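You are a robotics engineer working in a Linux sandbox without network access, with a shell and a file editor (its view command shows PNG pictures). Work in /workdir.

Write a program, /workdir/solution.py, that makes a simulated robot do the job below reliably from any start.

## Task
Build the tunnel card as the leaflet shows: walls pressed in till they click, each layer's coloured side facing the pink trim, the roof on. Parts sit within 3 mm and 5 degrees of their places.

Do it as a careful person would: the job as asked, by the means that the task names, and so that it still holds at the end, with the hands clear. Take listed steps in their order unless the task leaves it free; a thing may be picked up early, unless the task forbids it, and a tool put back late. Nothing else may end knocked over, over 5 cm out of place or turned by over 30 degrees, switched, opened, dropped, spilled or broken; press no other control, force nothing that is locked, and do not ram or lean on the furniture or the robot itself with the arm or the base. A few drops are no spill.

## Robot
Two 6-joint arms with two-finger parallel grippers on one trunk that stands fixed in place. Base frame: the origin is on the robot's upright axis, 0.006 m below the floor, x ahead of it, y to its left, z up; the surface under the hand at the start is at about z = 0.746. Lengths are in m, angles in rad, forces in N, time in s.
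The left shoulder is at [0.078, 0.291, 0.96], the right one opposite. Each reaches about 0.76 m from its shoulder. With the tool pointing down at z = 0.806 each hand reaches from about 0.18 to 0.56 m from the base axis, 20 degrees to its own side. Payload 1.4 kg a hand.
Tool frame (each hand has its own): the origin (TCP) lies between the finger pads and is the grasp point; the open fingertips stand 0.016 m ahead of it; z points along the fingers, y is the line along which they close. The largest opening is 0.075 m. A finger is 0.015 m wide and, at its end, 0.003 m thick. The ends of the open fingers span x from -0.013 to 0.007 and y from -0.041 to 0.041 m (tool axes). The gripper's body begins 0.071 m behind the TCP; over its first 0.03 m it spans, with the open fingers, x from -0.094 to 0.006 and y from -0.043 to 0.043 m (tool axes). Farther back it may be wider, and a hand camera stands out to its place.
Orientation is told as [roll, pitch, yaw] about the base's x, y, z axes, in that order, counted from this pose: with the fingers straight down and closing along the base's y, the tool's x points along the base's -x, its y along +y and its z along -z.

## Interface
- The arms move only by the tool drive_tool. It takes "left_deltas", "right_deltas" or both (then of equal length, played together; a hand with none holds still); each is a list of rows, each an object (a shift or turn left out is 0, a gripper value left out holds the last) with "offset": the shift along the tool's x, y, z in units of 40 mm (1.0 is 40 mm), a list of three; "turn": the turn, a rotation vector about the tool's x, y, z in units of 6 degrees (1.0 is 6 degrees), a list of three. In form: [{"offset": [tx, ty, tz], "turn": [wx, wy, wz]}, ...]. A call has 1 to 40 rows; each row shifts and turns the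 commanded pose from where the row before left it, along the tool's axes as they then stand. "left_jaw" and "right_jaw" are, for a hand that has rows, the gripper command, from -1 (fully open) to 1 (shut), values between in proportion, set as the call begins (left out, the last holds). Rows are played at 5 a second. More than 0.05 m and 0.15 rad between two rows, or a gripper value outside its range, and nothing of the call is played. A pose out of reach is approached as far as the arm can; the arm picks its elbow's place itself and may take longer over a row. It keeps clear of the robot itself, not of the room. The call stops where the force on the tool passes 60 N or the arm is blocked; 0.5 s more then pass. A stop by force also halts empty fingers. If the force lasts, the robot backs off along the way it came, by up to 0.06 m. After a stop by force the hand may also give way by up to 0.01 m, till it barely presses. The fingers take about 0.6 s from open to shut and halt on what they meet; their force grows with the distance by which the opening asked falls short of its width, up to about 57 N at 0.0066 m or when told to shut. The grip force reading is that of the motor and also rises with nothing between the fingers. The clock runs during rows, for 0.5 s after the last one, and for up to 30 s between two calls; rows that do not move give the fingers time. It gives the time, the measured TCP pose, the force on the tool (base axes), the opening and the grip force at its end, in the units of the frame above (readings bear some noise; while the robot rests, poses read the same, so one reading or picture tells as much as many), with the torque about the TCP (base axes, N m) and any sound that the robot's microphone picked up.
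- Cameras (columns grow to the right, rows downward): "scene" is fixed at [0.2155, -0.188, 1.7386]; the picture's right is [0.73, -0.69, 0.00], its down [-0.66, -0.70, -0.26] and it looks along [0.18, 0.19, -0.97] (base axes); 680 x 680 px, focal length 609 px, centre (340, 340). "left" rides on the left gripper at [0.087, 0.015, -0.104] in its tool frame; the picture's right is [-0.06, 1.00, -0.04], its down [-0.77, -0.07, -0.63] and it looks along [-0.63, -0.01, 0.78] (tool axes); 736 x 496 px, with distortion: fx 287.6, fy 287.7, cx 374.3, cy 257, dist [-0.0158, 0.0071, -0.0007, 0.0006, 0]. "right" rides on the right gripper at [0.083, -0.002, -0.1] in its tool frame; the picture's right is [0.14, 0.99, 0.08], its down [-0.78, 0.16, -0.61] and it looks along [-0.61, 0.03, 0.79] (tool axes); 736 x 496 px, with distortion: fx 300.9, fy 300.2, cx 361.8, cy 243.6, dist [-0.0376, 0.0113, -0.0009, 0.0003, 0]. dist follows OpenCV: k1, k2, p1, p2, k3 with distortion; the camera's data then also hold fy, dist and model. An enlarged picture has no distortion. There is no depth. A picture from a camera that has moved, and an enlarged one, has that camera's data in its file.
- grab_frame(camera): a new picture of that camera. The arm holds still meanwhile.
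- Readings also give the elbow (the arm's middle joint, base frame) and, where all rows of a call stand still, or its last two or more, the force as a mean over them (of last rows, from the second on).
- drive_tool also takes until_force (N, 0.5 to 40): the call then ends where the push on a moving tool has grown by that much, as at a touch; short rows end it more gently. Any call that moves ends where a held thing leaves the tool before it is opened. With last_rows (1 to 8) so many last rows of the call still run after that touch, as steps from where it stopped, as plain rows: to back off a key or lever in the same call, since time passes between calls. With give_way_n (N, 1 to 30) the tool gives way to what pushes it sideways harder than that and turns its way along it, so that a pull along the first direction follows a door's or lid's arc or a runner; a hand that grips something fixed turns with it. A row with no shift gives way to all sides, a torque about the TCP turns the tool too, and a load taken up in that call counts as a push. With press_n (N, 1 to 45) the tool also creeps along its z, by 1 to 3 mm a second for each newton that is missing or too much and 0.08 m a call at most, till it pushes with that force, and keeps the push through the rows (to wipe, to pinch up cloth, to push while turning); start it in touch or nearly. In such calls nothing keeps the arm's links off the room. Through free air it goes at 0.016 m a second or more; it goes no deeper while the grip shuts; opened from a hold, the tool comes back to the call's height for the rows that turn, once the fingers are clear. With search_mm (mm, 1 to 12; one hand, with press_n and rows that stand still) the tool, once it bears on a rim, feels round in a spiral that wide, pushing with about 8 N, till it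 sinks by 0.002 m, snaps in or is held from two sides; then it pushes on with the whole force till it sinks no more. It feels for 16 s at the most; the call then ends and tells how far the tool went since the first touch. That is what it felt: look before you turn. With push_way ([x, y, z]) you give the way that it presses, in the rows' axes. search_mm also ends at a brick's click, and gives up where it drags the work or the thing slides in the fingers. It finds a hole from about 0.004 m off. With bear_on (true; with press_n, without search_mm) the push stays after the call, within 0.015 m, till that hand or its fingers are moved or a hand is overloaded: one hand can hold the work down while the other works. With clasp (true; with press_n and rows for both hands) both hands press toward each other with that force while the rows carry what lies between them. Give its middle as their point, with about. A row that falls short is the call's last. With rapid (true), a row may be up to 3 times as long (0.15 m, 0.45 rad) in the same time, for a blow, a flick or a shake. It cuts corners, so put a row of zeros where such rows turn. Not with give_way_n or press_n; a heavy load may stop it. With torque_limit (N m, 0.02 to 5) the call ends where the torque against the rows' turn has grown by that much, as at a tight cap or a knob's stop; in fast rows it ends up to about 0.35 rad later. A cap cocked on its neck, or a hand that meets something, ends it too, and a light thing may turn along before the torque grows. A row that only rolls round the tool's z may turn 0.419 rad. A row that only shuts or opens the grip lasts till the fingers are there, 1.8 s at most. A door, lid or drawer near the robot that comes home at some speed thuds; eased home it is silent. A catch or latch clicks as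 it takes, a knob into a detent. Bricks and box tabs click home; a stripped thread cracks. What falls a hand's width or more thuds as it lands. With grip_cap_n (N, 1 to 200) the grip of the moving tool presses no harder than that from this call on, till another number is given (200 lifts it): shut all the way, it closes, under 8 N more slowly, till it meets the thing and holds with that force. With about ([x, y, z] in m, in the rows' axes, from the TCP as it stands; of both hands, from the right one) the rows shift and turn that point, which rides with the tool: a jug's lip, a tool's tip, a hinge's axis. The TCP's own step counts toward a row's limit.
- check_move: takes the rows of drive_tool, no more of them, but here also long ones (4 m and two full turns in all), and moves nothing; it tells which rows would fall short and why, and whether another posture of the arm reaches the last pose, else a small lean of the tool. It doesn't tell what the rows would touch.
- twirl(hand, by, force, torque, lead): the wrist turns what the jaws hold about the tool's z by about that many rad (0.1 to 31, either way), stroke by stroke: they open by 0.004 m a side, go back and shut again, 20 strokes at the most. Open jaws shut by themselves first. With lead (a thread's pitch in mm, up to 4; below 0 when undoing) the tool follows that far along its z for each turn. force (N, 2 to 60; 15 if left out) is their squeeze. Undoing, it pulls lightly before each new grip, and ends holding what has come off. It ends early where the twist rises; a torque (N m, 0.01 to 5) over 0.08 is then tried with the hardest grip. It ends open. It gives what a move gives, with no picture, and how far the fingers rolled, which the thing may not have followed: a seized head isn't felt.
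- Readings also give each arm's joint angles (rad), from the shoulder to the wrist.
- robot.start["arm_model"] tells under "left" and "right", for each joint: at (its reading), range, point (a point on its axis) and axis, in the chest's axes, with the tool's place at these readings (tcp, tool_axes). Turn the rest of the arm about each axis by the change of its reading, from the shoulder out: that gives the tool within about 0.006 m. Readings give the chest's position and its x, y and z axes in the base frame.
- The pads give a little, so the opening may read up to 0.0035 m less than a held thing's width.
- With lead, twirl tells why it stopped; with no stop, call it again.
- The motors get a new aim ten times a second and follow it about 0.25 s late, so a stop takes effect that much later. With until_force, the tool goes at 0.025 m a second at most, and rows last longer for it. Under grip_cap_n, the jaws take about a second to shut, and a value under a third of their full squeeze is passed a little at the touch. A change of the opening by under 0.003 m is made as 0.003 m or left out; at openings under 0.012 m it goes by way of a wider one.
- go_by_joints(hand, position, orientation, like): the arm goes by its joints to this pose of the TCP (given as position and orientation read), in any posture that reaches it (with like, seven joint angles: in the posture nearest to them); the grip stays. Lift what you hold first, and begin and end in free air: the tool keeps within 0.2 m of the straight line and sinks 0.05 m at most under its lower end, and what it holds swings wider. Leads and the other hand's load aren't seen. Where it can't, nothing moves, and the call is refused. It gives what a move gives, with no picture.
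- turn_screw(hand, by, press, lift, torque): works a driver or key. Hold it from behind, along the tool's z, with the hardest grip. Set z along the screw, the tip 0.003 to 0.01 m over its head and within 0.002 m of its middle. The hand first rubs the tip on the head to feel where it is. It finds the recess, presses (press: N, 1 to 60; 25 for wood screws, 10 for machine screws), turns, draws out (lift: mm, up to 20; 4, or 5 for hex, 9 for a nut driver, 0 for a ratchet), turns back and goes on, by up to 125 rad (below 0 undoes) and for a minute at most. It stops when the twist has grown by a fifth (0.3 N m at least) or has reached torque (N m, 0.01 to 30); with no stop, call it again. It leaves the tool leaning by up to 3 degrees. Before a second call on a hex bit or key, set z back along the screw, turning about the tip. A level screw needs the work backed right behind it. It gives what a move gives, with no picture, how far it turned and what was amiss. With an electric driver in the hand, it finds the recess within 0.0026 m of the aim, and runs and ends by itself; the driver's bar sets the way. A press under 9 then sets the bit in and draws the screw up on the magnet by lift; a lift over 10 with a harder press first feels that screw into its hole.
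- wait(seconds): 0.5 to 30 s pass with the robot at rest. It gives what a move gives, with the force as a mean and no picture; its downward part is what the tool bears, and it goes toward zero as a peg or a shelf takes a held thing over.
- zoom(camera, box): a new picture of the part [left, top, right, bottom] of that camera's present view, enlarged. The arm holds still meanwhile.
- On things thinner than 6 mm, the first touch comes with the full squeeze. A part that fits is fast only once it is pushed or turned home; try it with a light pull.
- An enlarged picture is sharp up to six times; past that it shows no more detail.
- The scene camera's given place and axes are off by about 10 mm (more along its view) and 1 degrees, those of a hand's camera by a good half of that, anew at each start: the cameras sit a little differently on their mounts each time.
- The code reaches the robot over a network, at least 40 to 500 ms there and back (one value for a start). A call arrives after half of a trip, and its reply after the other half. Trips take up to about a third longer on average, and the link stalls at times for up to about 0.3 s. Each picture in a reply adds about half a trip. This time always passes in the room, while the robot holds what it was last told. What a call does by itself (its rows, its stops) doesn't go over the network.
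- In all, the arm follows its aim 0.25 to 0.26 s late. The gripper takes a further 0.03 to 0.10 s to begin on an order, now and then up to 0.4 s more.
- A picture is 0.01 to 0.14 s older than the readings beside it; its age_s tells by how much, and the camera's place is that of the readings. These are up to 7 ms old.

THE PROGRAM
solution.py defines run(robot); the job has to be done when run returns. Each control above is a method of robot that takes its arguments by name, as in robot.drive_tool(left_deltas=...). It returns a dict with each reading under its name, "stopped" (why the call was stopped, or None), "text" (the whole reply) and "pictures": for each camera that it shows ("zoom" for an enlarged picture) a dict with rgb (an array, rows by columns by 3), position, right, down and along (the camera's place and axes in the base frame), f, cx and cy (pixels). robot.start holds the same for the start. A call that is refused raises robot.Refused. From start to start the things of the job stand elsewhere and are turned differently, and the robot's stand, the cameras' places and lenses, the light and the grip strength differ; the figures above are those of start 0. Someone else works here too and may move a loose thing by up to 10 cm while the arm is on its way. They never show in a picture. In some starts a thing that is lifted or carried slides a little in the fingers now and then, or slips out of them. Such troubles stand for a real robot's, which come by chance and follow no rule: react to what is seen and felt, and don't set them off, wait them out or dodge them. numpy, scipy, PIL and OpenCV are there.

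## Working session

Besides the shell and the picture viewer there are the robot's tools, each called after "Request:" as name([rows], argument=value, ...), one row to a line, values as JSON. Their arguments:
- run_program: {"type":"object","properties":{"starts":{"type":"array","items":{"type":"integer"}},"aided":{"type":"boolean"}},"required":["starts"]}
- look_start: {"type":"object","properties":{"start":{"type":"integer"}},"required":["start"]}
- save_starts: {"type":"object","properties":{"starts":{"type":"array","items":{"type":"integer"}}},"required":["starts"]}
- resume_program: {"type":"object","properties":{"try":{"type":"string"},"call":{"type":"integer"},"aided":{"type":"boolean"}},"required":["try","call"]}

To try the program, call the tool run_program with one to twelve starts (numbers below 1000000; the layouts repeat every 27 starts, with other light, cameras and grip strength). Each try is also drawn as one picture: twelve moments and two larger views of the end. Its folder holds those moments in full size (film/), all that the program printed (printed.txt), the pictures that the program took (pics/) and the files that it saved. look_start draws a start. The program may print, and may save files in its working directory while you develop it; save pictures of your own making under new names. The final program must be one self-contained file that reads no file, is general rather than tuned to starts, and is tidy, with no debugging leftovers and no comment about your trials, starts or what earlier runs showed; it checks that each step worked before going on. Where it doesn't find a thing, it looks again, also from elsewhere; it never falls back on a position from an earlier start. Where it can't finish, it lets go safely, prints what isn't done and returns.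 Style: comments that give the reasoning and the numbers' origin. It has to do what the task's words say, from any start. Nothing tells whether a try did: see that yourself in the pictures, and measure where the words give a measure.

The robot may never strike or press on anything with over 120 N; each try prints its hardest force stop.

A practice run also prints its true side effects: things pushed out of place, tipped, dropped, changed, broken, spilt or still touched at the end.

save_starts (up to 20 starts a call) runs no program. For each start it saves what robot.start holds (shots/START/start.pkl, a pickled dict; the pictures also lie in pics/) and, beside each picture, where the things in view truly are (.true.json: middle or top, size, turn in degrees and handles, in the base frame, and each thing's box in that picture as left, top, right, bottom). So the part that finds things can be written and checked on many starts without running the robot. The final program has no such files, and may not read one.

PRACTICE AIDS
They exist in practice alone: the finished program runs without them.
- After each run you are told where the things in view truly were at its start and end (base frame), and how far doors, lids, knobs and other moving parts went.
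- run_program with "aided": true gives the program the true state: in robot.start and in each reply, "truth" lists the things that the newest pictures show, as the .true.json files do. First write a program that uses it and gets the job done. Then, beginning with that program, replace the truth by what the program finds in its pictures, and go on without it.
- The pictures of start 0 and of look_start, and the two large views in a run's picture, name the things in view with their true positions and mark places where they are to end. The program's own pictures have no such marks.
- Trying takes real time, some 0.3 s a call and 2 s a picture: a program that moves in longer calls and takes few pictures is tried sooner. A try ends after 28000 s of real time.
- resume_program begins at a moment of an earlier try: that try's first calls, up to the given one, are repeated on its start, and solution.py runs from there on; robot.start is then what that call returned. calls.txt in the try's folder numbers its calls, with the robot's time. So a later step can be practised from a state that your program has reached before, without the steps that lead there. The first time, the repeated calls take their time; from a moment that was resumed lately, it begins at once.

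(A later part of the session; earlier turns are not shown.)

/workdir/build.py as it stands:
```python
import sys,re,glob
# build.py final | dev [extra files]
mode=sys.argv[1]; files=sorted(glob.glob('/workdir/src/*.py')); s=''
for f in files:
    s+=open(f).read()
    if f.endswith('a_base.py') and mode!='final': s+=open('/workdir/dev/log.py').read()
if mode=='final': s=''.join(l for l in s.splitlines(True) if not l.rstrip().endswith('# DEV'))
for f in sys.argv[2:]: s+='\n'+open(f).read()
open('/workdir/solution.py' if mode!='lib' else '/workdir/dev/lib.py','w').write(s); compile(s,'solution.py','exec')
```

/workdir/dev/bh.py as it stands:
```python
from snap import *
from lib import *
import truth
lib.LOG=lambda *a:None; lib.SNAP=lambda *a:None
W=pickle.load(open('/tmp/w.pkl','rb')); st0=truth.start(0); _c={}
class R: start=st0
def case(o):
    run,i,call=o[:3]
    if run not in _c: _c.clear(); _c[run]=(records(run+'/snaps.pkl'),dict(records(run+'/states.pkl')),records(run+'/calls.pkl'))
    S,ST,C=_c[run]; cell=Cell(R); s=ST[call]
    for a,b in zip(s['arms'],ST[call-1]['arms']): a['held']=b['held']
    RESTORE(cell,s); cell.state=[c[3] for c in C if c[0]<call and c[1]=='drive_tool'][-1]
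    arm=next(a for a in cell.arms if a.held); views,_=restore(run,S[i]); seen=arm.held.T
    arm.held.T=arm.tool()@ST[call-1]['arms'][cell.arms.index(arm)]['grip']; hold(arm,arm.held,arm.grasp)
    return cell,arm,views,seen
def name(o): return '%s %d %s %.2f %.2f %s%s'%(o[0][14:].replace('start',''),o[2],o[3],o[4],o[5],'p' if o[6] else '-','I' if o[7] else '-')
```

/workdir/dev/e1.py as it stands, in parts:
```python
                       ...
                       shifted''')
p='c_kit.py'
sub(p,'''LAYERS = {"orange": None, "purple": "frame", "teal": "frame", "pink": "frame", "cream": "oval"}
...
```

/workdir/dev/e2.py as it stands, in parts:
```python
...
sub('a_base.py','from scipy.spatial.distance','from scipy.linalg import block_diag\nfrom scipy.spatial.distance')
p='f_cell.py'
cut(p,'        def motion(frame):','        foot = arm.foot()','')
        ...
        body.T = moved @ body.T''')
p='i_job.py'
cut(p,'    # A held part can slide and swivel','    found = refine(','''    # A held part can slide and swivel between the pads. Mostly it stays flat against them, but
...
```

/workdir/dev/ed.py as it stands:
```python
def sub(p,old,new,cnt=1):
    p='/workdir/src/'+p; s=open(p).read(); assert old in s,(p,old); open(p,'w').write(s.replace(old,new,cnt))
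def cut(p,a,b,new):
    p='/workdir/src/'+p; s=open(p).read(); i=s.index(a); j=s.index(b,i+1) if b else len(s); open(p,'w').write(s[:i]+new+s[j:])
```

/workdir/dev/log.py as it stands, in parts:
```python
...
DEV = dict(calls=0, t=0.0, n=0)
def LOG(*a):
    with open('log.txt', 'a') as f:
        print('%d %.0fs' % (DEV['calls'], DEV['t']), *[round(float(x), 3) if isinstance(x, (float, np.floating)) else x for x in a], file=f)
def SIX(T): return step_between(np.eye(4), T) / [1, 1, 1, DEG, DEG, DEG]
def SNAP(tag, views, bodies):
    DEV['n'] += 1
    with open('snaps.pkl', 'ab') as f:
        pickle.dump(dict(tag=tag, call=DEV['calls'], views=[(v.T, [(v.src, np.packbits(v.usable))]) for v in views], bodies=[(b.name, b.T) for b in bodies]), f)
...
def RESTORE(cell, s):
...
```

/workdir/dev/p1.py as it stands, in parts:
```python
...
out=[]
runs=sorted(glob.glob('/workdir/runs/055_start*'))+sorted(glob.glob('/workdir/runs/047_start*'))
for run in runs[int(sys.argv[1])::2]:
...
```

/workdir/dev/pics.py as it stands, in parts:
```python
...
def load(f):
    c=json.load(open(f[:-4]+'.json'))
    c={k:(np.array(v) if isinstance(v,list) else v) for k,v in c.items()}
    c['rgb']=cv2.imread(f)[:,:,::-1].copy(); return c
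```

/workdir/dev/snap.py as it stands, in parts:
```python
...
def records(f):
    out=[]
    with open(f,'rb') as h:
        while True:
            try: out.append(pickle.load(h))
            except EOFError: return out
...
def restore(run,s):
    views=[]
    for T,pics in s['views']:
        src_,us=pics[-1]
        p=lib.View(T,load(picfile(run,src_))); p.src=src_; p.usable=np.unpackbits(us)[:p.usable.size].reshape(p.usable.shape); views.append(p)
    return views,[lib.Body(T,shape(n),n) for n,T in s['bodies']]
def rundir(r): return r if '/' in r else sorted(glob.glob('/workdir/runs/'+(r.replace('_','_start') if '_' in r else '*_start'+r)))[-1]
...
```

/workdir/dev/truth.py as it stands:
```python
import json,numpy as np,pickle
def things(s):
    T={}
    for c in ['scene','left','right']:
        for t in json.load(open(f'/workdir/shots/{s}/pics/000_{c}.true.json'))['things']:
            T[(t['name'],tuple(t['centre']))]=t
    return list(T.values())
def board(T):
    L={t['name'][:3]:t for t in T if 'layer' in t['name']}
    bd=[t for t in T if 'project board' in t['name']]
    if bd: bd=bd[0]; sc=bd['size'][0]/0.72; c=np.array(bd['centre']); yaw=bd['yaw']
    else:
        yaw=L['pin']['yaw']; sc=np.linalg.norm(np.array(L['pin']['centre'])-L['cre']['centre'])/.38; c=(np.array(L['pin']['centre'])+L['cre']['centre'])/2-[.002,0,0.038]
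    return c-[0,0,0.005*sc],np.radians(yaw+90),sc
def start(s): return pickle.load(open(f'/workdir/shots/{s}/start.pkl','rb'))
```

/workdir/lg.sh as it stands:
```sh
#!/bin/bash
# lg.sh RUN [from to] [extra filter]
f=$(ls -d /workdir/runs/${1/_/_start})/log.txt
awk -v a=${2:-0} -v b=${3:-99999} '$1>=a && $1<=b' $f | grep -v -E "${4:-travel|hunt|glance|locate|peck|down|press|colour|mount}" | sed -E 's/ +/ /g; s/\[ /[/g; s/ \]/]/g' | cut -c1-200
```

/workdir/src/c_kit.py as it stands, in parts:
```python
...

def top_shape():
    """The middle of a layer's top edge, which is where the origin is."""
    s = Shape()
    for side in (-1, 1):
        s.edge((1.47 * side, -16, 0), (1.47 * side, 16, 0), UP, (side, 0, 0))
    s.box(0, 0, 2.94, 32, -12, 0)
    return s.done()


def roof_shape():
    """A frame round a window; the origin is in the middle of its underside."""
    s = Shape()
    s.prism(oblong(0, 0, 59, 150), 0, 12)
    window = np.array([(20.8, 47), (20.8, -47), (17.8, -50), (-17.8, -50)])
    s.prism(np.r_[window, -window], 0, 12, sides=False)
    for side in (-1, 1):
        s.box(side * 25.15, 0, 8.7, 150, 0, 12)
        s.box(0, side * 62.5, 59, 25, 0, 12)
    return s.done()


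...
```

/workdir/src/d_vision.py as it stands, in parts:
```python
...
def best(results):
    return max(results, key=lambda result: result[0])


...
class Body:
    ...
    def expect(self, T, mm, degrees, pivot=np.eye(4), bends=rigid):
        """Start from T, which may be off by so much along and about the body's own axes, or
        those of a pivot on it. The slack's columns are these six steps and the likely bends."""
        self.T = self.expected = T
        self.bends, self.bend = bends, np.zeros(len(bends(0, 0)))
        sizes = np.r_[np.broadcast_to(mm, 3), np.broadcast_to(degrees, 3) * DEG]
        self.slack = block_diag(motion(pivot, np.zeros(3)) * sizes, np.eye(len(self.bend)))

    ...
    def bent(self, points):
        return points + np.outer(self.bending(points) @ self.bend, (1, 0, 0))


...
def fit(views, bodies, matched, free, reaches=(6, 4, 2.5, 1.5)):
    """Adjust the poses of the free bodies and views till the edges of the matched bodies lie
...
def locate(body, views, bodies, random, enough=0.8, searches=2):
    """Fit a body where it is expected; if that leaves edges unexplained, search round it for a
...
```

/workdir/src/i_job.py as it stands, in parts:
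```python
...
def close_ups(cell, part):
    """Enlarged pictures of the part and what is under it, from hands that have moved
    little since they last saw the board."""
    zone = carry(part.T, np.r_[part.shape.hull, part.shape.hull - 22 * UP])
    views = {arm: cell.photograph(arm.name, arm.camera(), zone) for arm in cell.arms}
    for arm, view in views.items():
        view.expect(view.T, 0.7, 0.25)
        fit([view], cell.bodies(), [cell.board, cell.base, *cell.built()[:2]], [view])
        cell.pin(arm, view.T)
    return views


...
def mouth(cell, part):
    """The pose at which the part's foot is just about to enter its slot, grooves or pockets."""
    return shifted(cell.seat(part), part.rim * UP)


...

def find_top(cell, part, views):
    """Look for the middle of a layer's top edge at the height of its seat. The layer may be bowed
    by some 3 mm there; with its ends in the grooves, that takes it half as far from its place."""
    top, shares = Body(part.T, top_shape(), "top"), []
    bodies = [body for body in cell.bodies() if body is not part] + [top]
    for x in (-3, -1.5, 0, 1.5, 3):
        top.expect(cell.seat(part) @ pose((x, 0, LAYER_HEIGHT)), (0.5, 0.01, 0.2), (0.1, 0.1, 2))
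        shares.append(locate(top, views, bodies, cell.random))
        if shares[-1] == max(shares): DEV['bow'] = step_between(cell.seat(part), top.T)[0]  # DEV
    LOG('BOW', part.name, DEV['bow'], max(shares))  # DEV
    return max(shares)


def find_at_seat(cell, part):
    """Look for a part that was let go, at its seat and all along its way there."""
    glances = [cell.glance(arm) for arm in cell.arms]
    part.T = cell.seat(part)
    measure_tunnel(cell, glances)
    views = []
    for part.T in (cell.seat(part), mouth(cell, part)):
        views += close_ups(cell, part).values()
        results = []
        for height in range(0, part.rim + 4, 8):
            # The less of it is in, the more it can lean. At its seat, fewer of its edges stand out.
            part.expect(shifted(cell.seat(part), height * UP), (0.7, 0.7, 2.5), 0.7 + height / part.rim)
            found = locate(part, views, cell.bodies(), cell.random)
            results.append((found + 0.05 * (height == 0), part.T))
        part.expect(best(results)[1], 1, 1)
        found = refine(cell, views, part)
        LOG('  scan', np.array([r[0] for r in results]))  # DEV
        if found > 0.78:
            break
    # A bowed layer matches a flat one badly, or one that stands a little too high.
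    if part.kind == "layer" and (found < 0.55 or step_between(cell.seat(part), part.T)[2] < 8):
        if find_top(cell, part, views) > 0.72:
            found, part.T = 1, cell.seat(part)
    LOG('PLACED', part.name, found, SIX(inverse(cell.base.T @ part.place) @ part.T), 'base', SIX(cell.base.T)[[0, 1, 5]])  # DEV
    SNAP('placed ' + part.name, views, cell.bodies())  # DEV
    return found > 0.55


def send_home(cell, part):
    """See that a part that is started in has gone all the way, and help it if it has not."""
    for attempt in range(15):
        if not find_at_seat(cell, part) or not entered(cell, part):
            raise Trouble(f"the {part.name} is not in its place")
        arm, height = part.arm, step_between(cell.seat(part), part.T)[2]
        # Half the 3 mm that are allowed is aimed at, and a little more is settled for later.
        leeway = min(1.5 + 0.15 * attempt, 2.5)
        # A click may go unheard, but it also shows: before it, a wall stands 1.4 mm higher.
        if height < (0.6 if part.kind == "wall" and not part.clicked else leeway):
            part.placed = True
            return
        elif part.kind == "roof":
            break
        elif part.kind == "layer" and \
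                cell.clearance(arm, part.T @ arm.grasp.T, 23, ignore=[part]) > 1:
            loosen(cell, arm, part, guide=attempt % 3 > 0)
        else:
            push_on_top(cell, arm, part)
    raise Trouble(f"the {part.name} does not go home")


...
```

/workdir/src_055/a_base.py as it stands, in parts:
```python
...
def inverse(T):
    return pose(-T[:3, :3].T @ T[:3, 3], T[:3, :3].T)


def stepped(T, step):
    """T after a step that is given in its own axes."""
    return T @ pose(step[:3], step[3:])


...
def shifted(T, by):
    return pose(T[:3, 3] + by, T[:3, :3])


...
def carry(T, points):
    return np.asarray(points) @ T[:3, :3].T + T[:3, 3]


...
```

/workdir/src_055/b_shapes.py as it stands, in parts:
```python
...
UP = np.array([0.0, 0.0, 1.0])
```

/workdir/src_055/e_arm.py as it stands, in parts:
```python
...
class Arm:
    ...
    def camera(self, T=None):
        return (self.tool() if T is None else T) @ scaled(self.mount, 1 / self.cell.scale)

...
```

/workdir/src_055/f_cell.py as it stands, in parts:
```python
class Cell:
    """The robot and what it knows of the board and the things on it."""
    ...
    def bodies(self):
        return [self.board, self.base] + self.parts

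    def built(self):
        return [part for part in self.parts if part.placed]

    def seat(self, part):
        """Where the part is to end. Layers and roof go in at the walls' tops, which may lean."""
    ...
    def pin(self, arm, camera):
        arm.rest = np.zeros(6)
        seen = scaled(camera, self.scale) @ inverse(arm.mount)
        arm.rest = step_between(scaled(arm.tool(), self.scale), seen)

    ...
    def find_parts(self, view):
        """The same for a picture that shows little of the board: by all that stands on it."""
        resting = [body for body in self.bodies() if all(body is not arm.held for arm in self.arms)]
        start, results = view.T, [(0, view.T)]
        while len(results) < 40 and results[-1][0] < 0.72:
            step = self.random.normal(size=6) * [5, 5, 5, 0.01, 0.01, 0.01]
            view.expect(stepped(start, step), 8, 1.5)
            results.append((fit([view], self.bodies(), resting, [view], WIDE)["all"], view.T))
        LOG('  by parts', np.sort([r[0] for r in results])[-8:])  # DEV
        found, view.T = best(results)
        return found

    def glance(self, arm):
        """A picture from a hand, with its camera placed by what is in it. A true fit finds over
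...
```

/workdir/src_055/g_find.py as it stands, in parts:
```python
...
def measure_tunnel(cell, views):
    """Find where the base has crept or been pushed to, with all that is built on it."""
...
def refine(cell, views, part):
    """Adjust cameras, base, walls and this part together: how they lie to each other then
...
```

```bash
cd /workdir; cd dev; python3 snap.py 055_97 | cut -c1-1200; python3 snap.py 055_105 | tr -d "'" | cut -c1-1800
```

```text
[(0, 'there layer', 26), (1, 'there layer', 26), (2, 'there layer', 26), (3, 'there layer', 26), (4, 'there layer', 26), (5, 'survey', 26), (6, 'there left wall', 29), (7, 'watch left wall', 37), (8, 'watch left wall', 40), (9, 'watch left wall', 53), (10, 'placed left wall', 62), (11, 'there right wall', 65), (12, 'watch right wall', 73), (13, 'watch right wall', 76), (14, 'watch right wall', 90), (15, 'watch right wall', 103), (16, 'placed right wall', 114), (17, 'there orange layer', 117), (18, 'watch orange layer', 125), (19, 'watch orange layer', 128), (20, 'watch orange layer', 137), (21, 'placed orange layer', 143), (22, 'there purple layer', 183), (23, 'watch purple layer', 190), (24, 'watch purple layer', 193), (25, 'watch purple layer', 203), (26, 'placed purple layer', 211), (27, 'placed purple layer', 222), (28, 'placed purple layer', 226), (29, 'there teal layer', 229), (30, 'watch teal layer', 238), (31, 'watch teal layer', 241), (32, 'watch teal layer', 257), (33, 'placed teal layer', 263), (34, 'there pink layer', 266), (35, 'watch pink layer', 274), (36, 'watch pink layer', 277), (37, 'watch pink layer', 286), (38, 'placed pink layer', 292), (39, 'there cream layer
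[(0, there layer, 26), (1, there layer, 26), (2, there layer, 26), (3, there layer, 26), (4, there layer, 26), (5, survey, 26), (6, there left wall, 29), (7, watch left wall, 37), (8, watch left wall, 40), (9, watch left wall, 46), (10, placed left wall, 57), (11, there right wall, 60), (12, watch right wall, 69), (13, watch right wall, 72), (14, watch right wall, 80), (15, placed right wall, 92), (16, there orange layer, 95), (17, watch orange layer, 102), (18, watch orange layer, 105), (19, watch orange layer, 114), (20, placed orange layer, 120), (21, there purple layer, 161), (22, watch purple layer, 170), (23, watch purple layer, 173), (24, watch purple layer, 180), (25, placed purple layer, 186), (26, there teal layer, 189), (27, watch teal layer, 197), (28, watch teal layer, 200), (29, watch teal layer, 216), (30, placed teal layer, 222), (31, placed teal layer, 234), (32, placed teal layer, 265), (33, placed teal layer, 286), (34, placed teal layer, 298), (35, placed teal layer, 327), (36, placed teal layer, 346), (37, placed teal layer, 360), (38, there pink layer, 363), (39, watch pink layer, 371), (40, watch pink layer, 374), (41, watch pink layer, 385), (42, placed pink layer, 391), (43, there cream layer, 394), (44, watch cream layer, 402), (45, watch cream layer, 405), (46, watch cream layer, 414), (47, placed cream layer, 420), (48, there roof, 423), (49, watch roof, 431), (50, watch roof, 434), (51, watch roof, 445), (52, placed roof, 454)]
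```

```bash
cd /workdir/dev; python3 snap.py 055_97 26 27 -s 0.9 -c 2 -v 0 1; cd ..; ./lg.sh 055_97 207 226 'locate|travel' | cut -c1-200
```

```text
207 311s glance right 0.912 [-0.48 -0.47 0.48 -0.05 0.07 -0.] 0.999
209 311s scan [0.79 0.75 0.45 0.51 0.26 0.28 0.23 0.31 0.22 0.3 0.34 0.39 0.36]
211 311s scan [0.8 0.81 0.56 0.56 0.28 0.28 0.29 0.3 0.23 0.22 0.23 0.25 0.24]
211 311s BOW purple layer -0.376 0.641
211 311s PLACED purple layer 0.82 [-2.42 0.07 5.14 0.87 -1.16 0.66] base [-0.82 0.4 -0.19]
211 311s TROUBLE the purple layer is not in its place
216 331s glance left 0.849 [4.71 0.17 -0.04 -0.22 -0.1 -0.03] 0.999
218 333s glance right 0.915 [-0.02 -0.53 -0.29 0.02 0.11 -0.04] 1.0
219 333s glance left 0.859 [0.82 0.23 0.02 0.04 -0.09 -0.07] 1.0
220 333s glance right 0.915 [0.05 0.04 0.07 -0.03 -0.01 -0.03] 1.0
222 333s scan [1.02 0.97 0.49 0.51 0.19 0.23 0.29 0.3 0.22 0.43 0.51 0.49 0.53]
222 333s BOW purple layer -0.692 0.878
222 333s PLACED purple layer 1 [-0.14 0.01 0. -0. -0. 0.03] base [-1.02 0.47 -0.18]
223 333s glance left 0.859 [0.2 -0.14 -0. -0.03 -0.07 0.02] 1.0
224 333s glance right 0.907 [-0.3 -0.43 0.09 -0.06 0.04 -0.01] 1.0
226 333s scan [1.02 0.97 0.51 0.5 0.19 0.26 0.26 0.27 0.25 0.44 0.44 0.51 0.51]
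226 333s BOW purple layer -0.676 0.878
226 333s PLACED purple layer 1 [-0.14 0.01 0. -0. -0. 0.03] base [-1.03 0.47 -0.19]
226 333s plan teal layer 5.145 right (0 0 81|t50 to90)
```

View /workdir/m.png

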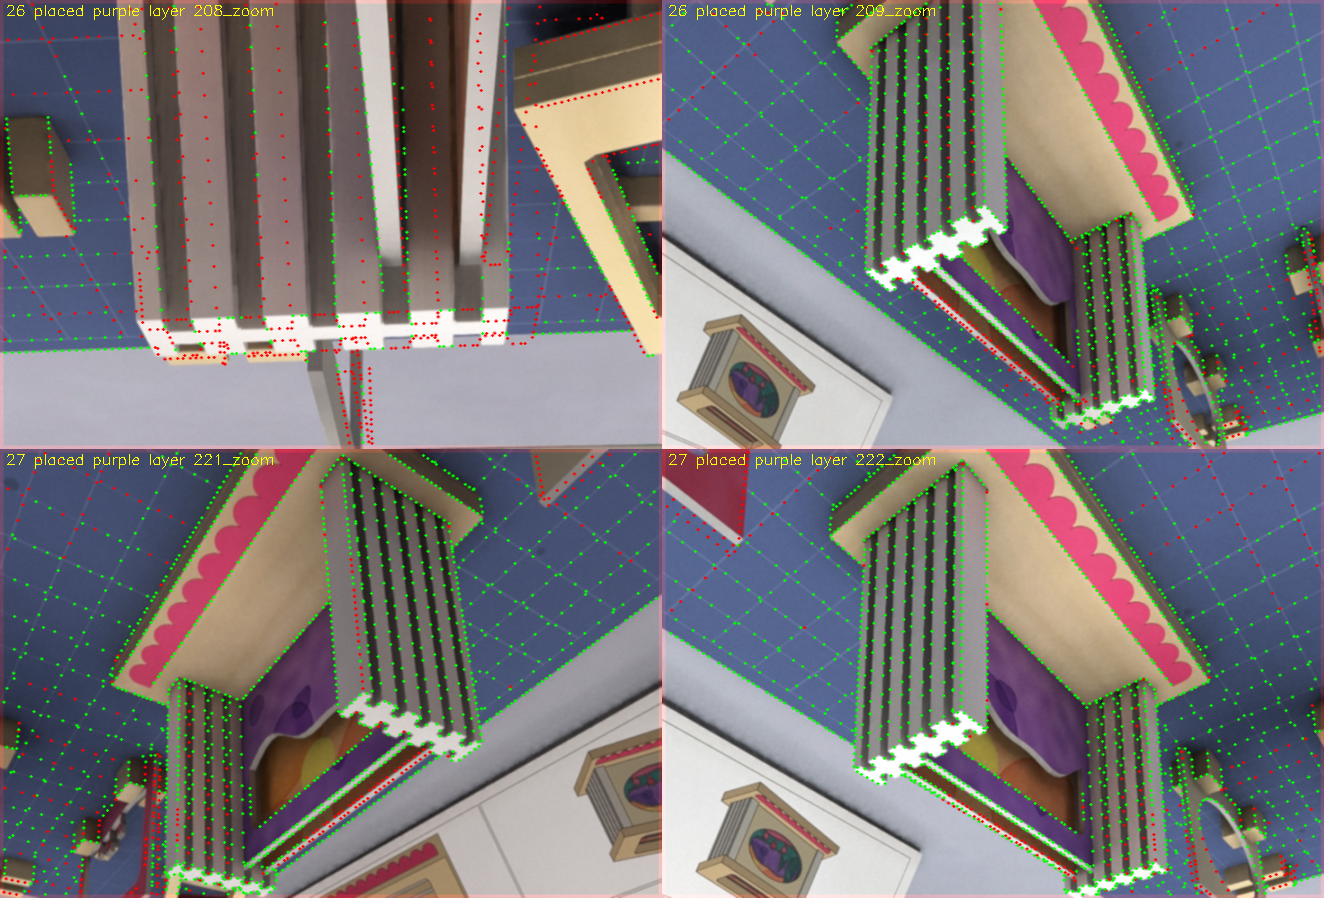

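```bash
cd /workdir; ./lg.sh 055_97 186 206 'locate|travel|peck' | cut -c1-170; cd dev; cat > z1.py <<'EOF'
from bh import *
out=[]
runs=sorted(glob.glob('/workdir/runs/055_start*'))+sorted(glob.glob('/workdir/runs/047_start*'))
for run in runs[int(sys.argv[1])::2]:
    S,ST=records(run+'/snaps.pkl'),dict(records(run+'/states.pkl'))
    for i,s in enumerate(S):
        if s['tag'][:5] in('place','watch') and s['call'] in ST:
            cell=Cell(R); RESTORE(cell,ST[s['call']-1]); views,B=restore(run,s)
            for a,b in zip(cell.bodies(),B): a.T=b.T
            for v in views:
                v.expect(v.T,.01,.001); f=fit([v], cell.bodies(), [cell.board, cell.base, *cell.built()[:2]], [v],(1.5,))
                out.append((run[14:].replace('start',''),i,v.src,s['tag'],f['all'],f[cell.board]))
pickle.dump(out,open('/tmp/z%s.pkl'%sys.argv[1],'wb'))
EOF
export OMP_NUM_THREADS=1;(timeout 570 python3 z1.py 0 & timeout 570 python3 z1.py 1; wait); python3 -c "
import pickle,numpy as np
D=pickle.load(open('/tmp/z0.pkl','rb'))+pickle.load(open('/tmp/z1.pkl','rb'))
for z in 0,1:
  E=[d for d in D if ('zoom' in d[2])==z]; print(len(E),np.percentile([d[4] for d in E],[0,1,5,25,50,90]).round(2))
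  for d in sorted(E,key=lambda d:d[4])[:14]: print(*d[:4],'%.2f %.2f'%d[4:])
"
```

```text
189 294s glance right 0.897 [-0.36 -0.13 -0.73 0.05 -0.24 -0.1] 0.996
190 294s glance left 0.848 [0.91 -0.02 -1.12 0.26 -0.16 0.1] 0.996
190 294s watch purple layer 0.697 [3.95 -1.69 19.57 -0.56 -0.79 0.02] slid [-0.25 -1.46 -2.63 -0.35 -0.11 -0.2] base [-1.18 0.38 -0.26]
193 296s watch purple layer 0.748 [-0.37 -0.93 3.66 0.52 -0.42 0.42] slid [2.68 -1.18 0.15 0.41 -0.4 -0.28] base [-1.48 0.08 -0.41]
203 305s watch purple layer 0.722 [-0.92 -0.68 -6.94 -0.46 0.77 -0.27] slid [2.99 -0.14 0.67 -0.32 0. -0.75] base [-1.3 0.34 -0.34]
203 305s IN purple layer 0
206 311s glance left 0.791 [0.13 -0.73 -0.11 0.05 -0.22 -0.32] 0.998
392 [0.69 0.75 0.79 0.84 0.87 0.9 ]
055_101 22 133_left watch purple layer 0.69 0.82
047_70 22 168_right watch purple layer 0.71 0.70
055_97 40 302_left watch cream layer 0.72 0.79
047_74 17 113_left watch orange layer 0.72 0.81
055_89 38 300_left watch cream layer 0.76 0.80
055_103 23 176_left watch purple layer 0.76 0.83
047_76 51 391_right watch roof 0.76 0.95
047_80 34 239_right watch pink layer 0.76 0.83
047_62 37 239_left watch cream layer 0.76 0.82
055_95 38 282_left watch cream layer 0.76 0.88
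047_78 18 132_right watch orange layer 0.77 0.88
055_89 50 359_left watch cream layer 0.78 0.85
055_89 43 331_left watch cream layer 0.78 0.84
055_97 30 238_right watch teal layer 0.78 0.88
1344 [0.34 0.72 0.77 0.83 0.88 0.92]
047_70 53 378_zoom watch roof 0.34 0.78
055_97 26 208_zoom placed purple layer 0.36 0.58
047_70 55 392_zoom watch roof 0.37 0.42
055_97 24 192_zoom watch purple layer 0.48 0.62
055_97 25 202_zoom watch purple layer 0.48 0.63
055_97 26 210_zoom placed purple layer 0.55 0.65
055_92 26 166_zoom watch purple layer 0.65 0.79
047_74 27 204_zoom placed purple layer 0.66 0.67
047_62 41 272_zoom placed cream layer 0.66 0.72
047_74 26 177_zoom placed purple layer 0.67 0.72
047_80 15 105_zoom placed right wall 0.70 0.70
055_101 25 153_zoom placed purple layer 0.71 0.53
047_54 46 330_zoom watch roof 0.72 0.89
047_76 49 377_zoom placed cream layer 0.72 0.78
```

```bash
cd /workdir/dev; cat > z2.py <<'EOF'
from bh import *
for r,i,k in (('047_70',53,'378'),('047_70',55,'392'),('055_97',24,'192'),('055_97',25,'202'),('055_97',26,'208'),('055_97',26,'210'),('055_92',26,'166'),('047_74',27,'204'),('047_62',41,'272')):
    run=rundir(r); S,ST=records(run+'/snaps.pkl'),dict(records(run+'/states.pkl')); s=S[i]; C=records(run+'/calls.pkl')
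    cell=Cell(R); RESTORE(cell,ST[int(k)-1]); views,B=restore(run,s); v=[v for v in views if v.src.startswith(k)][0]
    cell.state=[c[3] for c in C if c[0]<int(k) and c[1]=='drive_tool'][-1]
    arm=min(cell.arms,key=lambda a:np.linalg.norm((a.camera()-v.T)[:3,3])); T0=arm.camera(); print(r,k,arm.name,bool(arm.held),v.f[0].round(),v.centre,'was',SIX(inverse(T0)@v.T)); res=[]
    for n in range(12):
        v.expect(stepped(T0,cell.random.normal(size=6)*[1.5,1.5,1.5,.005,.005,.005]*(n>0)),1.5,.5); f=fit([v], cell.bodies(), [cell.board, cell.base, *cell.built()[:2]], [v],(14,9,6,4,2.5,1.5)); res.append((f['all'],v.T))
    print('   ',np.array([x[0] for x in res]),SIX(inverse(T0)@best(res)[1]))
EOF
OMP_NUM_THREADS=1 python3 z2.py
```

```text
047_70 378 right True 435.0 [378.3 423.7] was [ 0.22 -0.82  0.94 -0.08  0.29 -0.33]
    [0.81 0.62 0.33 0.66 0.8  0.33 0.44 0.29 0.29 0.32 0.32 0.62] [ 1.15 -0.53 -0.86 -0.33 -0.12  0.01]
047_70 392 right True 424.0 [389.6 411.5] was [ 0.36 -0.14  1.8   0.33 -0.41  0.08]
    [0.34 0.38 0.65 0.37 0.38 0.58 0.57 0.25 0.21 0.58 0.63 0.21] [-2.71 -2.31 -1.35 -0.56  0.44  0.31]
055_97 192 left True 314.0 [404.4 269.2] was [-3.29  0.26  0.23  0.19  0.27  0.69]
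    [0.45 0.73 0.47 0.44 0.73 0.48 0.47 0.73 0.73 0.44 0.49 0.73] [ 1.94 -1.24  0.27  0.06 -0.05  0.11]
055_97 202 left True 319.0 [381.7 273.3] was [-0.63 -0.79  0.25 -0.21  0.24 -0.01]
    [0.48 0.48 0.4  0.5  0.51 0.47 0.47 0.76 0.77 0.39 0.47 0.77] [ 5.26 -0.83  1.14 -0.15 -0.44 -0.5 ]
055_97 208 left False 1440.0 [ 468.8 1238.3] was [-0.59 -1.82  2.3  -0.04  0.04  0.08]
    [0.33 0.33 0.41 0.33 0.33 0.35 0.35 0.47 0.44 0.23 0.32 0.37] [-3.66  0.2   1.06  0.13  1.64  1.07]
055_97 210 left False 510.0 [365.5 439.9] was [ 0.15  0.02 -0.78 -0.06 -0.03 -0.05]
    [0.49 0.55 0.49 0.57 0.52 0.5  0.51 0.83 0.83 0.49 0.49 0.83] [ 6.94 -0.31 -1.23 -0.11 -0.73 -0.54]
055_92 166 left True 452.0 [414.9 389.3] was [ 0.38  0.51 -0.64  0.08  0.13 -0.03]
    [0.47 0.47 0.48 0.41 0.48 0.47 0.47 0.39 0.4  0.47 0.48 0.39] [-5.89  0.22 -0.21  0.01  0.83  0.38]
047_74 204 left False 1412.0 [ 473.  1131.3] was [-0.69 -0.79  1.1  -0.03 -0.02  0.13]
    [0.52 0.53 0.3  0.51 0.53 0.53 0.52 0.2  0.3  0.3  0.52 0.21] [-0.36 -0.13  1.15  0.06 -0.05  0.08]
047_62 272 left False 1394.0 [ 398.2 1285.1] was [-0.54 -1.06  0.71 -0.04  0.05  0.02]
    [0.63 0.62 0.35 0.63 0.63 0.63 0.63 0.19 0.22 0.34 0.64 0.16] [-0.26 -0.61  1.23  0.03  0.02  0.  ]
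```

```bash
cd /workdir/dev; cat > e.py <<'EOF'
from ed import *
sub('f_cell.py','''            step = self.random.normal(size=6) * [5, 5, 5, 0.01, 0.01, 0.01]
''','''            step = self.random.normal(size=6) * [1, 1, 1, .002, .002, .002] * min(len(results) / 3, 5)
''')
sub('i_job.py','''        fit([view], cell.bodies(), [cell.board, cell.base, *cell.built()[:2]], [view])
''','''        # From close by the fit can slip by a groove; then it finds under 0.56 of the edges.
        if fit([view], cell.bodies(), [cell.board, cell.base, *cell.built()[:2]], [view])["all"] < 0.6:
            cell.find_parts(view)
''')
EOF
python3 e.py; python3 - <<'EOF'
s=open('z2.py').read(); i=s.index("    for n in range(12)")
open('z3.py','w').write(s[:i]+"    W0=v.T\n    for n in range(3): v.T=W0; t=time.time(); print('    %.2f'%cell.find_parts(v),SIX(inverse(T0)@v.T),round(time.time()-t))\n")
EOF
OMP_NUM_THREADS=1 python3 z3.py
```

```text
047_70 378 right True 435.0 [378.3 423.7] was [ 0.22 -0.82  0.94 -0.08  0.29 -0.33]
    0.79 [ 1.16 -0.58 -0.91 -0.36 -0.15  0.04] 0
    0.79 [ 1.16 -0.58 -0.91 -0.36 -0.15  0.04] 0
    0.79 [ 1.16 -0.58 -0.91 -0.36 -0.15  0.04] 0
047_70 392 right True 424.0 [389.6 411.5] was [ 0.36 -0.14  1.8   0.33 -0.41  0.08]
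    0.69 [-2.04 -0.16 -2.1  -0.17 -0.52  0.25] 7
    0.62 [-2.47 -3.21 -1.38 -0.76  0.35  0.26] 7
    0.62 [-2.71 -2.36 -1.38 -0.6   0.42  0.34] 7
055_97 192 left True 314.0 [404.4 269.2] was [-3.29  0.26  0.23  0.19  0.27  0.69]
    0.73 [ 1.98 -1.54  0.64  0.02 -0.13  0.16] 0
    0.73 [ 1.98 -1.55  0.64  0.02 -0.13  0.16] 0
    0.73 [ 1.98 -1.55  0.65  0.02 -0.13  0.16] 0
055_97 202 left True 319.0 [381.7 273.3] was [-0.63 -0.79  0.25 -0.21  0.24 -0.01]
    0.77 [ 5.52 -1.07  1.58 -0.19 -0.59 -0.44] 1
    0.77 [ 5.52 -1.07  1.58 -0.19 -0.59 -0.45] 0
    0.77 [ 5.51 -1.08  1.59 -0.19 -0.59 -0.44] 1
055_97 208 left False 1440.0 [ 468.8 1238.3] was [-0.59 -1.82  2.3  -0.04  0.04  0.08]
    0.39 [  2.9  -11.77  12.49  -1.12   0.18   0.28] 7
    0.61 [ 6.87 -0.65  1.8   0.04 -0.82 -0.43] 7
    0.61 [ 6.87 -0.66  1.8   0.04 -0.82 -0.43] 6
055_97 210 left False 510.0 [365.5 439.9] was [ 0.15  0.02 -0.78 -0.06 -0.03 -0.05]
    0.73 [ 6.98 -0.78 -0.72 -0.16 -0.83 -0.47] 2
    0.73 [ 6.98 -0.77 -0.71 -0.16 -0.83 -0.47] 1
    0.73 [ 6.97 -0.78 -0.7  -0.16 -0.83 -0.47] 1
055_92 166 left True 452.0 [414.9 389.3] was [ 0.38  0.51 -0.64  0.08  0.13 -0.03]
    0.50 [-6.37  2.   -0.17  0.33  0.96  0.47] 6
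    0.50 [-6.35  2.2  -0.19  0.36  0.95  0.48] 6
    0.50 [-6.38  1.87 -0.19  0.31  0.96  0.46] 6
047_74 204 left False 1412.0 [ 473.  1131.3] was [-0.69 -0.79  1.1  -0.03 -0.02  0.13]
    0.58 [-0.71 -0.09  1.02  0.05  0.03  0.13] 8
    0.58 [-0.7  -0.08  1.02  0.05  0.03  0.13] 8
    0.58 [-0.7  -0.08  1.02  0.05  0.03  0.13] 8
047_62 272 left False 1394.0 [ 398.2 1285.1] was [-0.54 -1.06  0.71 -0.04  0.05  0.02]
    0.56 [-0.26 -0.23  0.68  0.03  0.03  0.  ] 5
    0.56 [-0.29 -0.2   0.64  0.03  0.03  0.  ] 5
    0.56 [-0.27 -0.22  0.67  0.03  0.03  0.  ] 5
```

```bash
cd /workdir/dev; cat > e.py <<'EOF'
from ed import *
cut('i_job.py','        # From close by the fit can slip','        cell.pin(arm, view.T)','''        found = fit([view], cell.bodies(), [cell.board, cell.base, *cell.built()[:2]], [view])
        # From close by the fit can slip by a groove; then it finds under 0.56 of the edges.
        if found["all"] < 0.6:
            view.T = best([(0.6, view.T), (cell.find_parts(view), view.T)])[1]
''')
cut('c_kit.py','def top_shape','def roof_shape','''def slotted(y, z):
    """The same for a layer in its grooves: mostly it bows between them."""
    u, v = y / 60, z / 45 - 1
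    bows = [1.2, 1.2 * v, u, u * v, 0.5 * v * v]
    return [(1 - u * u) * bow for bow in bows] + [0.5 * v * v, 0.7 * u * v]


''')
cut('i_job.py','def find_top','def send_home','''def find_at_seat(cell, part):
    """Look for a part that was let go, at its seat and all along its way there."""
    glances = [cell.glance(arm) for arm in cell.arms]
    part.T = cell.seat(part)
    measure_tunnel(cell, glances)
    views, bends = [], slotted if part.kind == "layer" else rigid
    for part.T in (cell.seat(part), mouth(cell, part)):
        views += close_ups(cell, part).values()
        results = []
        for height in range(0, part.rim + 4, 8):
            # The less of it is in, the more it can lean. At its seat, fewer of its edges stand out.
            part.expect(shifted(cell.seat(part), height * UP), (0.6, 0.7, 2.5),
                        0.6 + height / part.rim, bends=bends)
            found = locate(part, views, cell.bodies(), cell.random, 0.85, 2 if height else 4)
            results.append((found + 0.05 * (height == 0), part.T, part.bend))
        part.expect(best(results)[1], 1, 1, bends=bends)
        part.bend = best(results)[2]
        found = refine(cell, views, part)
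        LOG('  scan', np.array([r[0] for r in results]))  # DEV
        if found > 0.82:
            break
    LOG('PLACED', part.name, found, SIX(inverse(cell.base.T @ part.place) @ part.T), 'base', SIX(cell.base.T)[[0, 1, 5]], 'bow', carry(inverse(cell.seat(part)) @ part.T, part.bent(np.array([(0, 0, 45.)])))[0, 0])  # DEV
    SNAP('placed ' + part.name, views, cell.bodies())  # DEV
    return found > 0.55


''')
EOF
python3 e.py; cd ..; grep -n "entered(" src/*.py
```

```text
src/i_job.py:178:def entered(cell, part):
src/i_job.py:227:        if entered(cell, part) and watch(cell, arm, close_ups(cell, part)) and entered(cell, part):
src/i_job.py:307:        if not find_at_seat(cell, part) or not entered(cell, part):
src/i_job.py:329:    if not held and (part.kind == "roof" or not entered(cell, part)):
src/i_job.py:355:        if arm.held and (arm is not part.arm or not gripping(arm) or entered(cell, part)):
```

```bash
cd /workdir/dev; python3 - <<'EOF'
import pickle,numpy as np
D=pickle.load(open('/tmp/p0.pkl','rb'))+pickle.load(open('/tmp/p1.pkl','rb')); np.set_printoptions(precision=1,suppress=True)
R={}
for d in D:
    if d[2]=='tea': R.setdefault(d[0],[]).append('z%.0f:%.1f'%(d[8][2],d[9][1]))
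for r in sorted(R): print(r,*R[r])
for n in 'ora pur pin cre'.split(): print(n,np.percentile([d[9] for d in D if d[2]==n and d[8][2]<2],[0,50,100],axis=0).T.ravel())
EOF
grep -n -A32 "^def straighten" ../src_047/i_job.py; ls
```

```text
047_54 z52:0.6 z0:0.6
047_62 z1:0.8
047_65 z33:0.1 z0:0.7
047_66 z0:0.1
047_68 z0:1.5 z0:1.5
047_70 z0:0.2
047_72 z0:-0.5
047_74 z1:3.4 z0:1.3
047_76 z0:1.3 z0:1.9 z0:1.1
047_78 z0:1.9 z0:3.2 z0:3.6 z0:3.7 z1:8.8 z2:7.6
047_80 z0:1.1
055_101 z-0:0.4
055_102 z0:0.8
055_103 z59:-0.1 z50:-0.0 z54:0.3 z0:-0.9
055_105 z87:-0.2 z78:0.1 z80:-0.5 z65:1.4 z72:-0.1 z71:0.5 z72:0.5 z0:3.7
055_107 z90:0.4 z87:-0.6 z0:2.1
055_84 z0:0.1
055_89 z0:-0.9
055_90 z54:-1.3 z0:0.1
055_92 z87:0.2 z95:1.8 z96:1.8 z49:0.6 z49:0.0 z0:0.8
055_95 z0:0.4
055_97 z0:-0.1
055_99 z0:2.0
ora [-0.6  0.1  0.9 -0.6  0.1  0.8 -0.5  0.2  0.9]
pur [-0.5 -0.1  0.6 -0.7  0.1  0.6 -0.3  0.3  0.9]
pin [-0.5  0.3  0.7 -1.4 -0.   2.1 -0.6  0.4  2.1]
cre [-0.5  0.   0.6 -0.5 -0.1  0.5 -0.2  0.1  0.7]
280:def straighten(cell, arm, part):
281-    """A layer may end bowed towards the one behind. A fingertip goes in between them near the
282-    wall, where there is room, and strokes to the middle; there the fingers pinch it flat."""
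283-    def stroke(tilt):
284-        tip = pose(turn=pointing(tilt, -90 * arm.side)) @ pose(-17 * UP)
285-        return [cell.seat(part) @ shifted(tip, (-0.5, y * arm.side, LAYER_HEIGHT + z))
286-                for y, z in ((-43, 25), (-43, 6), (-43, -3), (0, -3), (0, 30))]
287-
288-    layers = [layer for layer in cell.parts if layer.kind == "layer"]
289-    above, near, start, end, away = stroke(min(range(0, 61, 10), key=lambda tilt: (
290-        effort(cell, arm, stroke(tilt), 9, ignore=layers) + tilt / 10)))
291-    cell.travel(arm, above, 9)
292-    arm.move(near, pace=6)
293-    cell.glance(arm)
294-    arm.settle(near, 0.8)
295-    arm.move(start, pace=3, nudge=True)
296-    LOG('STROKE', GR(start), SIX(inverse(cell.seat(part)) @ arm.tool() @ pose(17 * UP))[:3], cell.state[arm.name + '_force'])  # DEV
297-    # A tip that has landed on an edge would drag the tunnel along.
298-    if (arm.tool() - start)[2, 3] > 1.8:
299-        return arm.move(above, away, pace=8)
300-    arm.move(end, pace=4, nudge=True)
301-    arm.settle(end, 0.8)
302-    arm.set_jaws(0)
303-    LOG('PINCH', arm.opening(), SIX(inverse(cell.seat(part)) @ arm.tool() @ pose(17 * UP))[:3], cell.state[arm.name + '_force'])  # DEV
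304-    arm.set_jaws(8)
305-    arm.move(away, pace=5)
306-
307-
308-def find_bow(cell, part, views):
309-    """Measure how far a layer at its seat is bowed; a flat layer is then a poor likeness of it."""
310-    top = Body(part.T, top_shape(), "top")
311-    top.expect(shifted(cell.seat(part), LAYER_HEIGHT * UP), (1.5, 0.01, 0.2), (0.1, 0.1, 3))
312-    others = [body for body in cell.bodies() if body is not part]
aik.py
b0.py
b0w.py
b1.py
b2.py
b3.py
b4.py
b5.py
b6.py
b7.py
bh.py
common.py
crop.py
dims.py
downs.py
e.py
e1.py
e2.py
ed.py
exp_head.py
fake.py
fin.py
help.py
j1.py
j2.py
j3.py
kin.py
lag.py
lib.py
log.py
m.png
p1.py
p2.py
pics.py
pk.py
plot.py
replay.py
resume.py
snap.py
st.py
stiff.py
stiff2.py
sum.py
t1.py
t10.py
t11.py
t12.py
t13.py
t14.py
t15.py
t16.py
t2.py
t3.py
t4.py
t5.py
t6.py
t7.py
t8.py
t9.py
tr.py
truth.py
x1.py
x2.py
x3.py
xh.py
xp.py
xq.py
z1.py
z2.py
z3.py
```

```bash
cd /workdir/dev; cat fin.py; python3 - <<'EOF'
from snap import *
C=records(rundir('055_84')+'/calls.pkl')
for c in C[::-1]:
    t=c[3].get('truth')
    if t:
        print(c[0],c[1],type(t)); 
        for x in (t if isinstance(t,list) else list(t.values())[0]):
            print(x)
        break
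EOF
```

```text
# fin.py RUN : final truth of each part in the base's axes
from snap import *
for run in sorted(glob.glob('/workdir/runs/%s*'%sys.argv[1].replace('_','_start'))):
    last={}
    for n,name,k,o in records(run+'/calls.pkl'):
        t=o.get('truth',[]); t=t['things'] if isinstance(t,dict) else t
        for x in t: last[x['name']]=x
    sc=records(run+'/states.pkl')[-1][1]['scale']
    b=last['tunnel card base']; a=np.radians(b['yaw']+90); a=(a+np.pi/2)%np.pi-np.pi/2; R=np.array([[np.cos(a),np.sin(a)],[-np.sin(a),np.cos(a)]])
    out=[]
    for i,w in enumerate(('orange','purple','teal','pink','cream','roof')):
        x=[v for k,v in last.items() if w in k][0]; d=(np.array(x['centre'])-b['centre'])*1000
        p=R@d[:2]-[(8+9.8*(2-i)*(i<5))*sc,0]
        out.append('%s %.1f %.1f %.0f %d/%d'%(w[:3],*p,d[2],(x['yaw']-b['yaw']+90)%180-90,x['tilt']))
    print(run[-3:],' | '.join(out))
313 drive_tool <class 'list'>
{'name': 'orange sky layer', 'centre': [0.481, -0.051, 0.805], 'size': [0.12, 0.003, 0.089], 'yaw': -84.0, 'tilt': 0, 'foot_top_z': [0.761, 0.85]}
{'name': 'purple hill layer', 'centre': [0.471, -0.052, 0.798], 'size': [0.12, 0.003, 0.089], 'yaw': -84.0, 'tilt': 0, 'foot_top_z': [0.742, 0.854]}
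{'name': 'teal tree layer', 'centre': [0.463, -0.052, 0.8], 'size': [0.12, 0.003, 0.089], 'yaw': -85.0, 'tilt': 0, 'foot_top_z': [0.747, 0.854]}
{'name': 'pink tulip layer', 'centre': [0.452, -0.053, 0.804], 'size': [0.12, 0.003, 0.089], 'yaw': -84.0, 'tilt': 0, 'foot_top_z': [0.755, 0.854]}
{'name': 'cream window layer', 'centre': [0.442, -0.054, 0.806], 'size': [0.12, 0.003, 0.089], 'yaw': -84.0, 'tilt': 0, 'foot_top_z': [0.754, 0.859]}
{'name': 'tunnel card roof', 'centre': [0.461, -0.052, 0.857], 'size': [0.148, 0.058, 0.012], 'yaw': 96.0, 'tilt': 0, 'foot_top_z': [0.851, 0.863]}
{'name': 'white grooved wall', 'centre': [0.455, 0.009, 0.805], 'size': [0.012, 0.049, 0.104], 'yaw': 96.0, 'tilt': 0, 'foot_top_z': [0.753, 0.857]}
{'name': 'white grooved wall', 'centre': [0.467, -0.115, 0.805], 'size': [0.012, 0.049, 0.104], 'yaw': 96.0, 'tilt': 0, 'foot_top_z': [0.753, 0.857]}
{'name': 'tunnel card base', 'centre': [0.453, -0.054, 0.755], 'size': [0.154, 0.083, 0.012], 'yaw': -84.0, 'tilt': 0, 'foot_top_z': [0.749, 0.761]}
{'name': 'blue project board', 'centre': [0.451, -0.052, 0.754], 'size': [0.712, 0.297, 0.026], 'yaw': -84.0, 'tilt': 0, 'foot_top_z': [0.741, 0.767]}
```

```bash
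cd /workdir/dev; python3 - <<'EOF'
from snap import *
for r in '84 105 107 99 102 101'.split():
    C=records(rundir('055_'+r)+'/calls.pkl'); prev=None; out=[]
    for c in C:
        t={x['name'][:3]:x for x in c[3].get('truth') or []}
        if all(k in t for k in('ora','pur','tea')) and abs(t['tea']['centre'][2]-t['pur']['centre'][2])<.004 and abs(t['tea']['centre'][1]-t['ora']['centre'][1])<.01:
            v=tuple(round(1000*t[k]['centre'][0]) for k in('ora','pur','tea'))
            if v!=prev: out.append((c[0],*v))
            prev=v
    print(r,out)
EOF
cd ..; ./lg.sh 055_84 190 215 'locate|travel|glance' | cut -c1-170; cd dev; python3 snap.py 055_84 | tr -d "'" | grep -o "([0-9]*, placed[^)]*)" | tr '\n' ' '
```

```text
84 [(205, 481, 471, 462), (234, 481, 471, 463)]
105 [(353, 522, 512, 504), (443, 522, 512, 505)]
107 [(225, 527, 518, 510), (317, 524, 515, 507), (318, 519, 510, 501), (319, 516, 506, 498), (320, 511, 502, 493), (321, 508, 499, 490), (373, 508, 498, 490)]
99 [(254, 518, 508, 500), (267, 518, 508, 501), (287, 517, 508, 501), (291, 517, 508, 500), (379, 517, 508, 499)]
102 [(198, 501, 491, 482)]
101 [(179, 516, 506, 497), (229, 515, 505, 497), (275, 516, 506, 497), (276, 510, 500, 491), (277, 503, 493, 484), (278, 496, 486, 477), (279, 493, 483, 473), (280, 492, 482, 473), (328, 493, 482, 473), (331, 492, 482, 473)]
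194 289s watch teal layer 0.635 [0.02 0.17 29.27 -0.27 -0.32 -0.11] slid [0.13 0.36 1.13 -0.17 -0.11 0.11] base [0.61 -2.21 -0.12]
197 292s watch teal layer 0.925 [-0.89 0.48 9.41 -0.11 -0.13 -0.12] slid [-0.03 1.34 -0.48 0.25 -0.07 0.14] base [0.71 -2.3 -0.04]
198 294s peck 2.9 [0.05 -0.81 2.91 -0.16 0.25 -0.01] [-4.9, -1.5, -0.8]
199 296s peck 1.3 [-0.55 -0.32 -2.12 -0.05 0.21 -0.05] [6.5, 2.1, -0.1]
200 297s peck -0.3 [-0.81 -0.92 -3.43 -0.05 0.29 0.03] [6.0, 2.0, 0.0]
201 298s peck -1.9 [-0.07 -0.26 -3.83 -0.05 0.08 -0.04] [3.9, 0.7, 1.2]
202 299s peck -3.5 [-0.62 0.17 -6.16 -0.05 0.16 0.14] [5.5, 1.4, 0.6]
204 299s watch teal layer 0.759 [-0.36 0.28 -6.78 -0.06 -0.23 0.14] slid [0.42 0.01 -0.61 -0.01 -0.52 0.15] base [0.69 -2.23 -0.03]
204 299s IN teal layer 0
210 305s scan [0.79 0.75 0.52 0.51 0.46 0.37 0.34 0.35 0.31 0.37 0.41 0.57 0.52]
212 305s scan [0.81 0.57 0.55 0.47 0.48 0.37 0.37 0.28 0.26 0.29 0.39 0.42 0.43]
212 305s BOW teal layer 0.851 0.957
212 305s PLACED teal layer 1 [0.03 -0.04 0. -0. -0. -0.02] base [0.81 -2.3 -0.09]
212 305s plan pink layer 4.361 right (0 0 81|t26 to90)
(10, placed left wall, 66) (16, placed right wall, 120) (21, placed orange layer, 155) (26, placed purple layer, 183) (31, placed teal layer, 212) (36, placed pink layer, 243) (41, placed cream layer, 279) (46, placed roof, 311) 
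```

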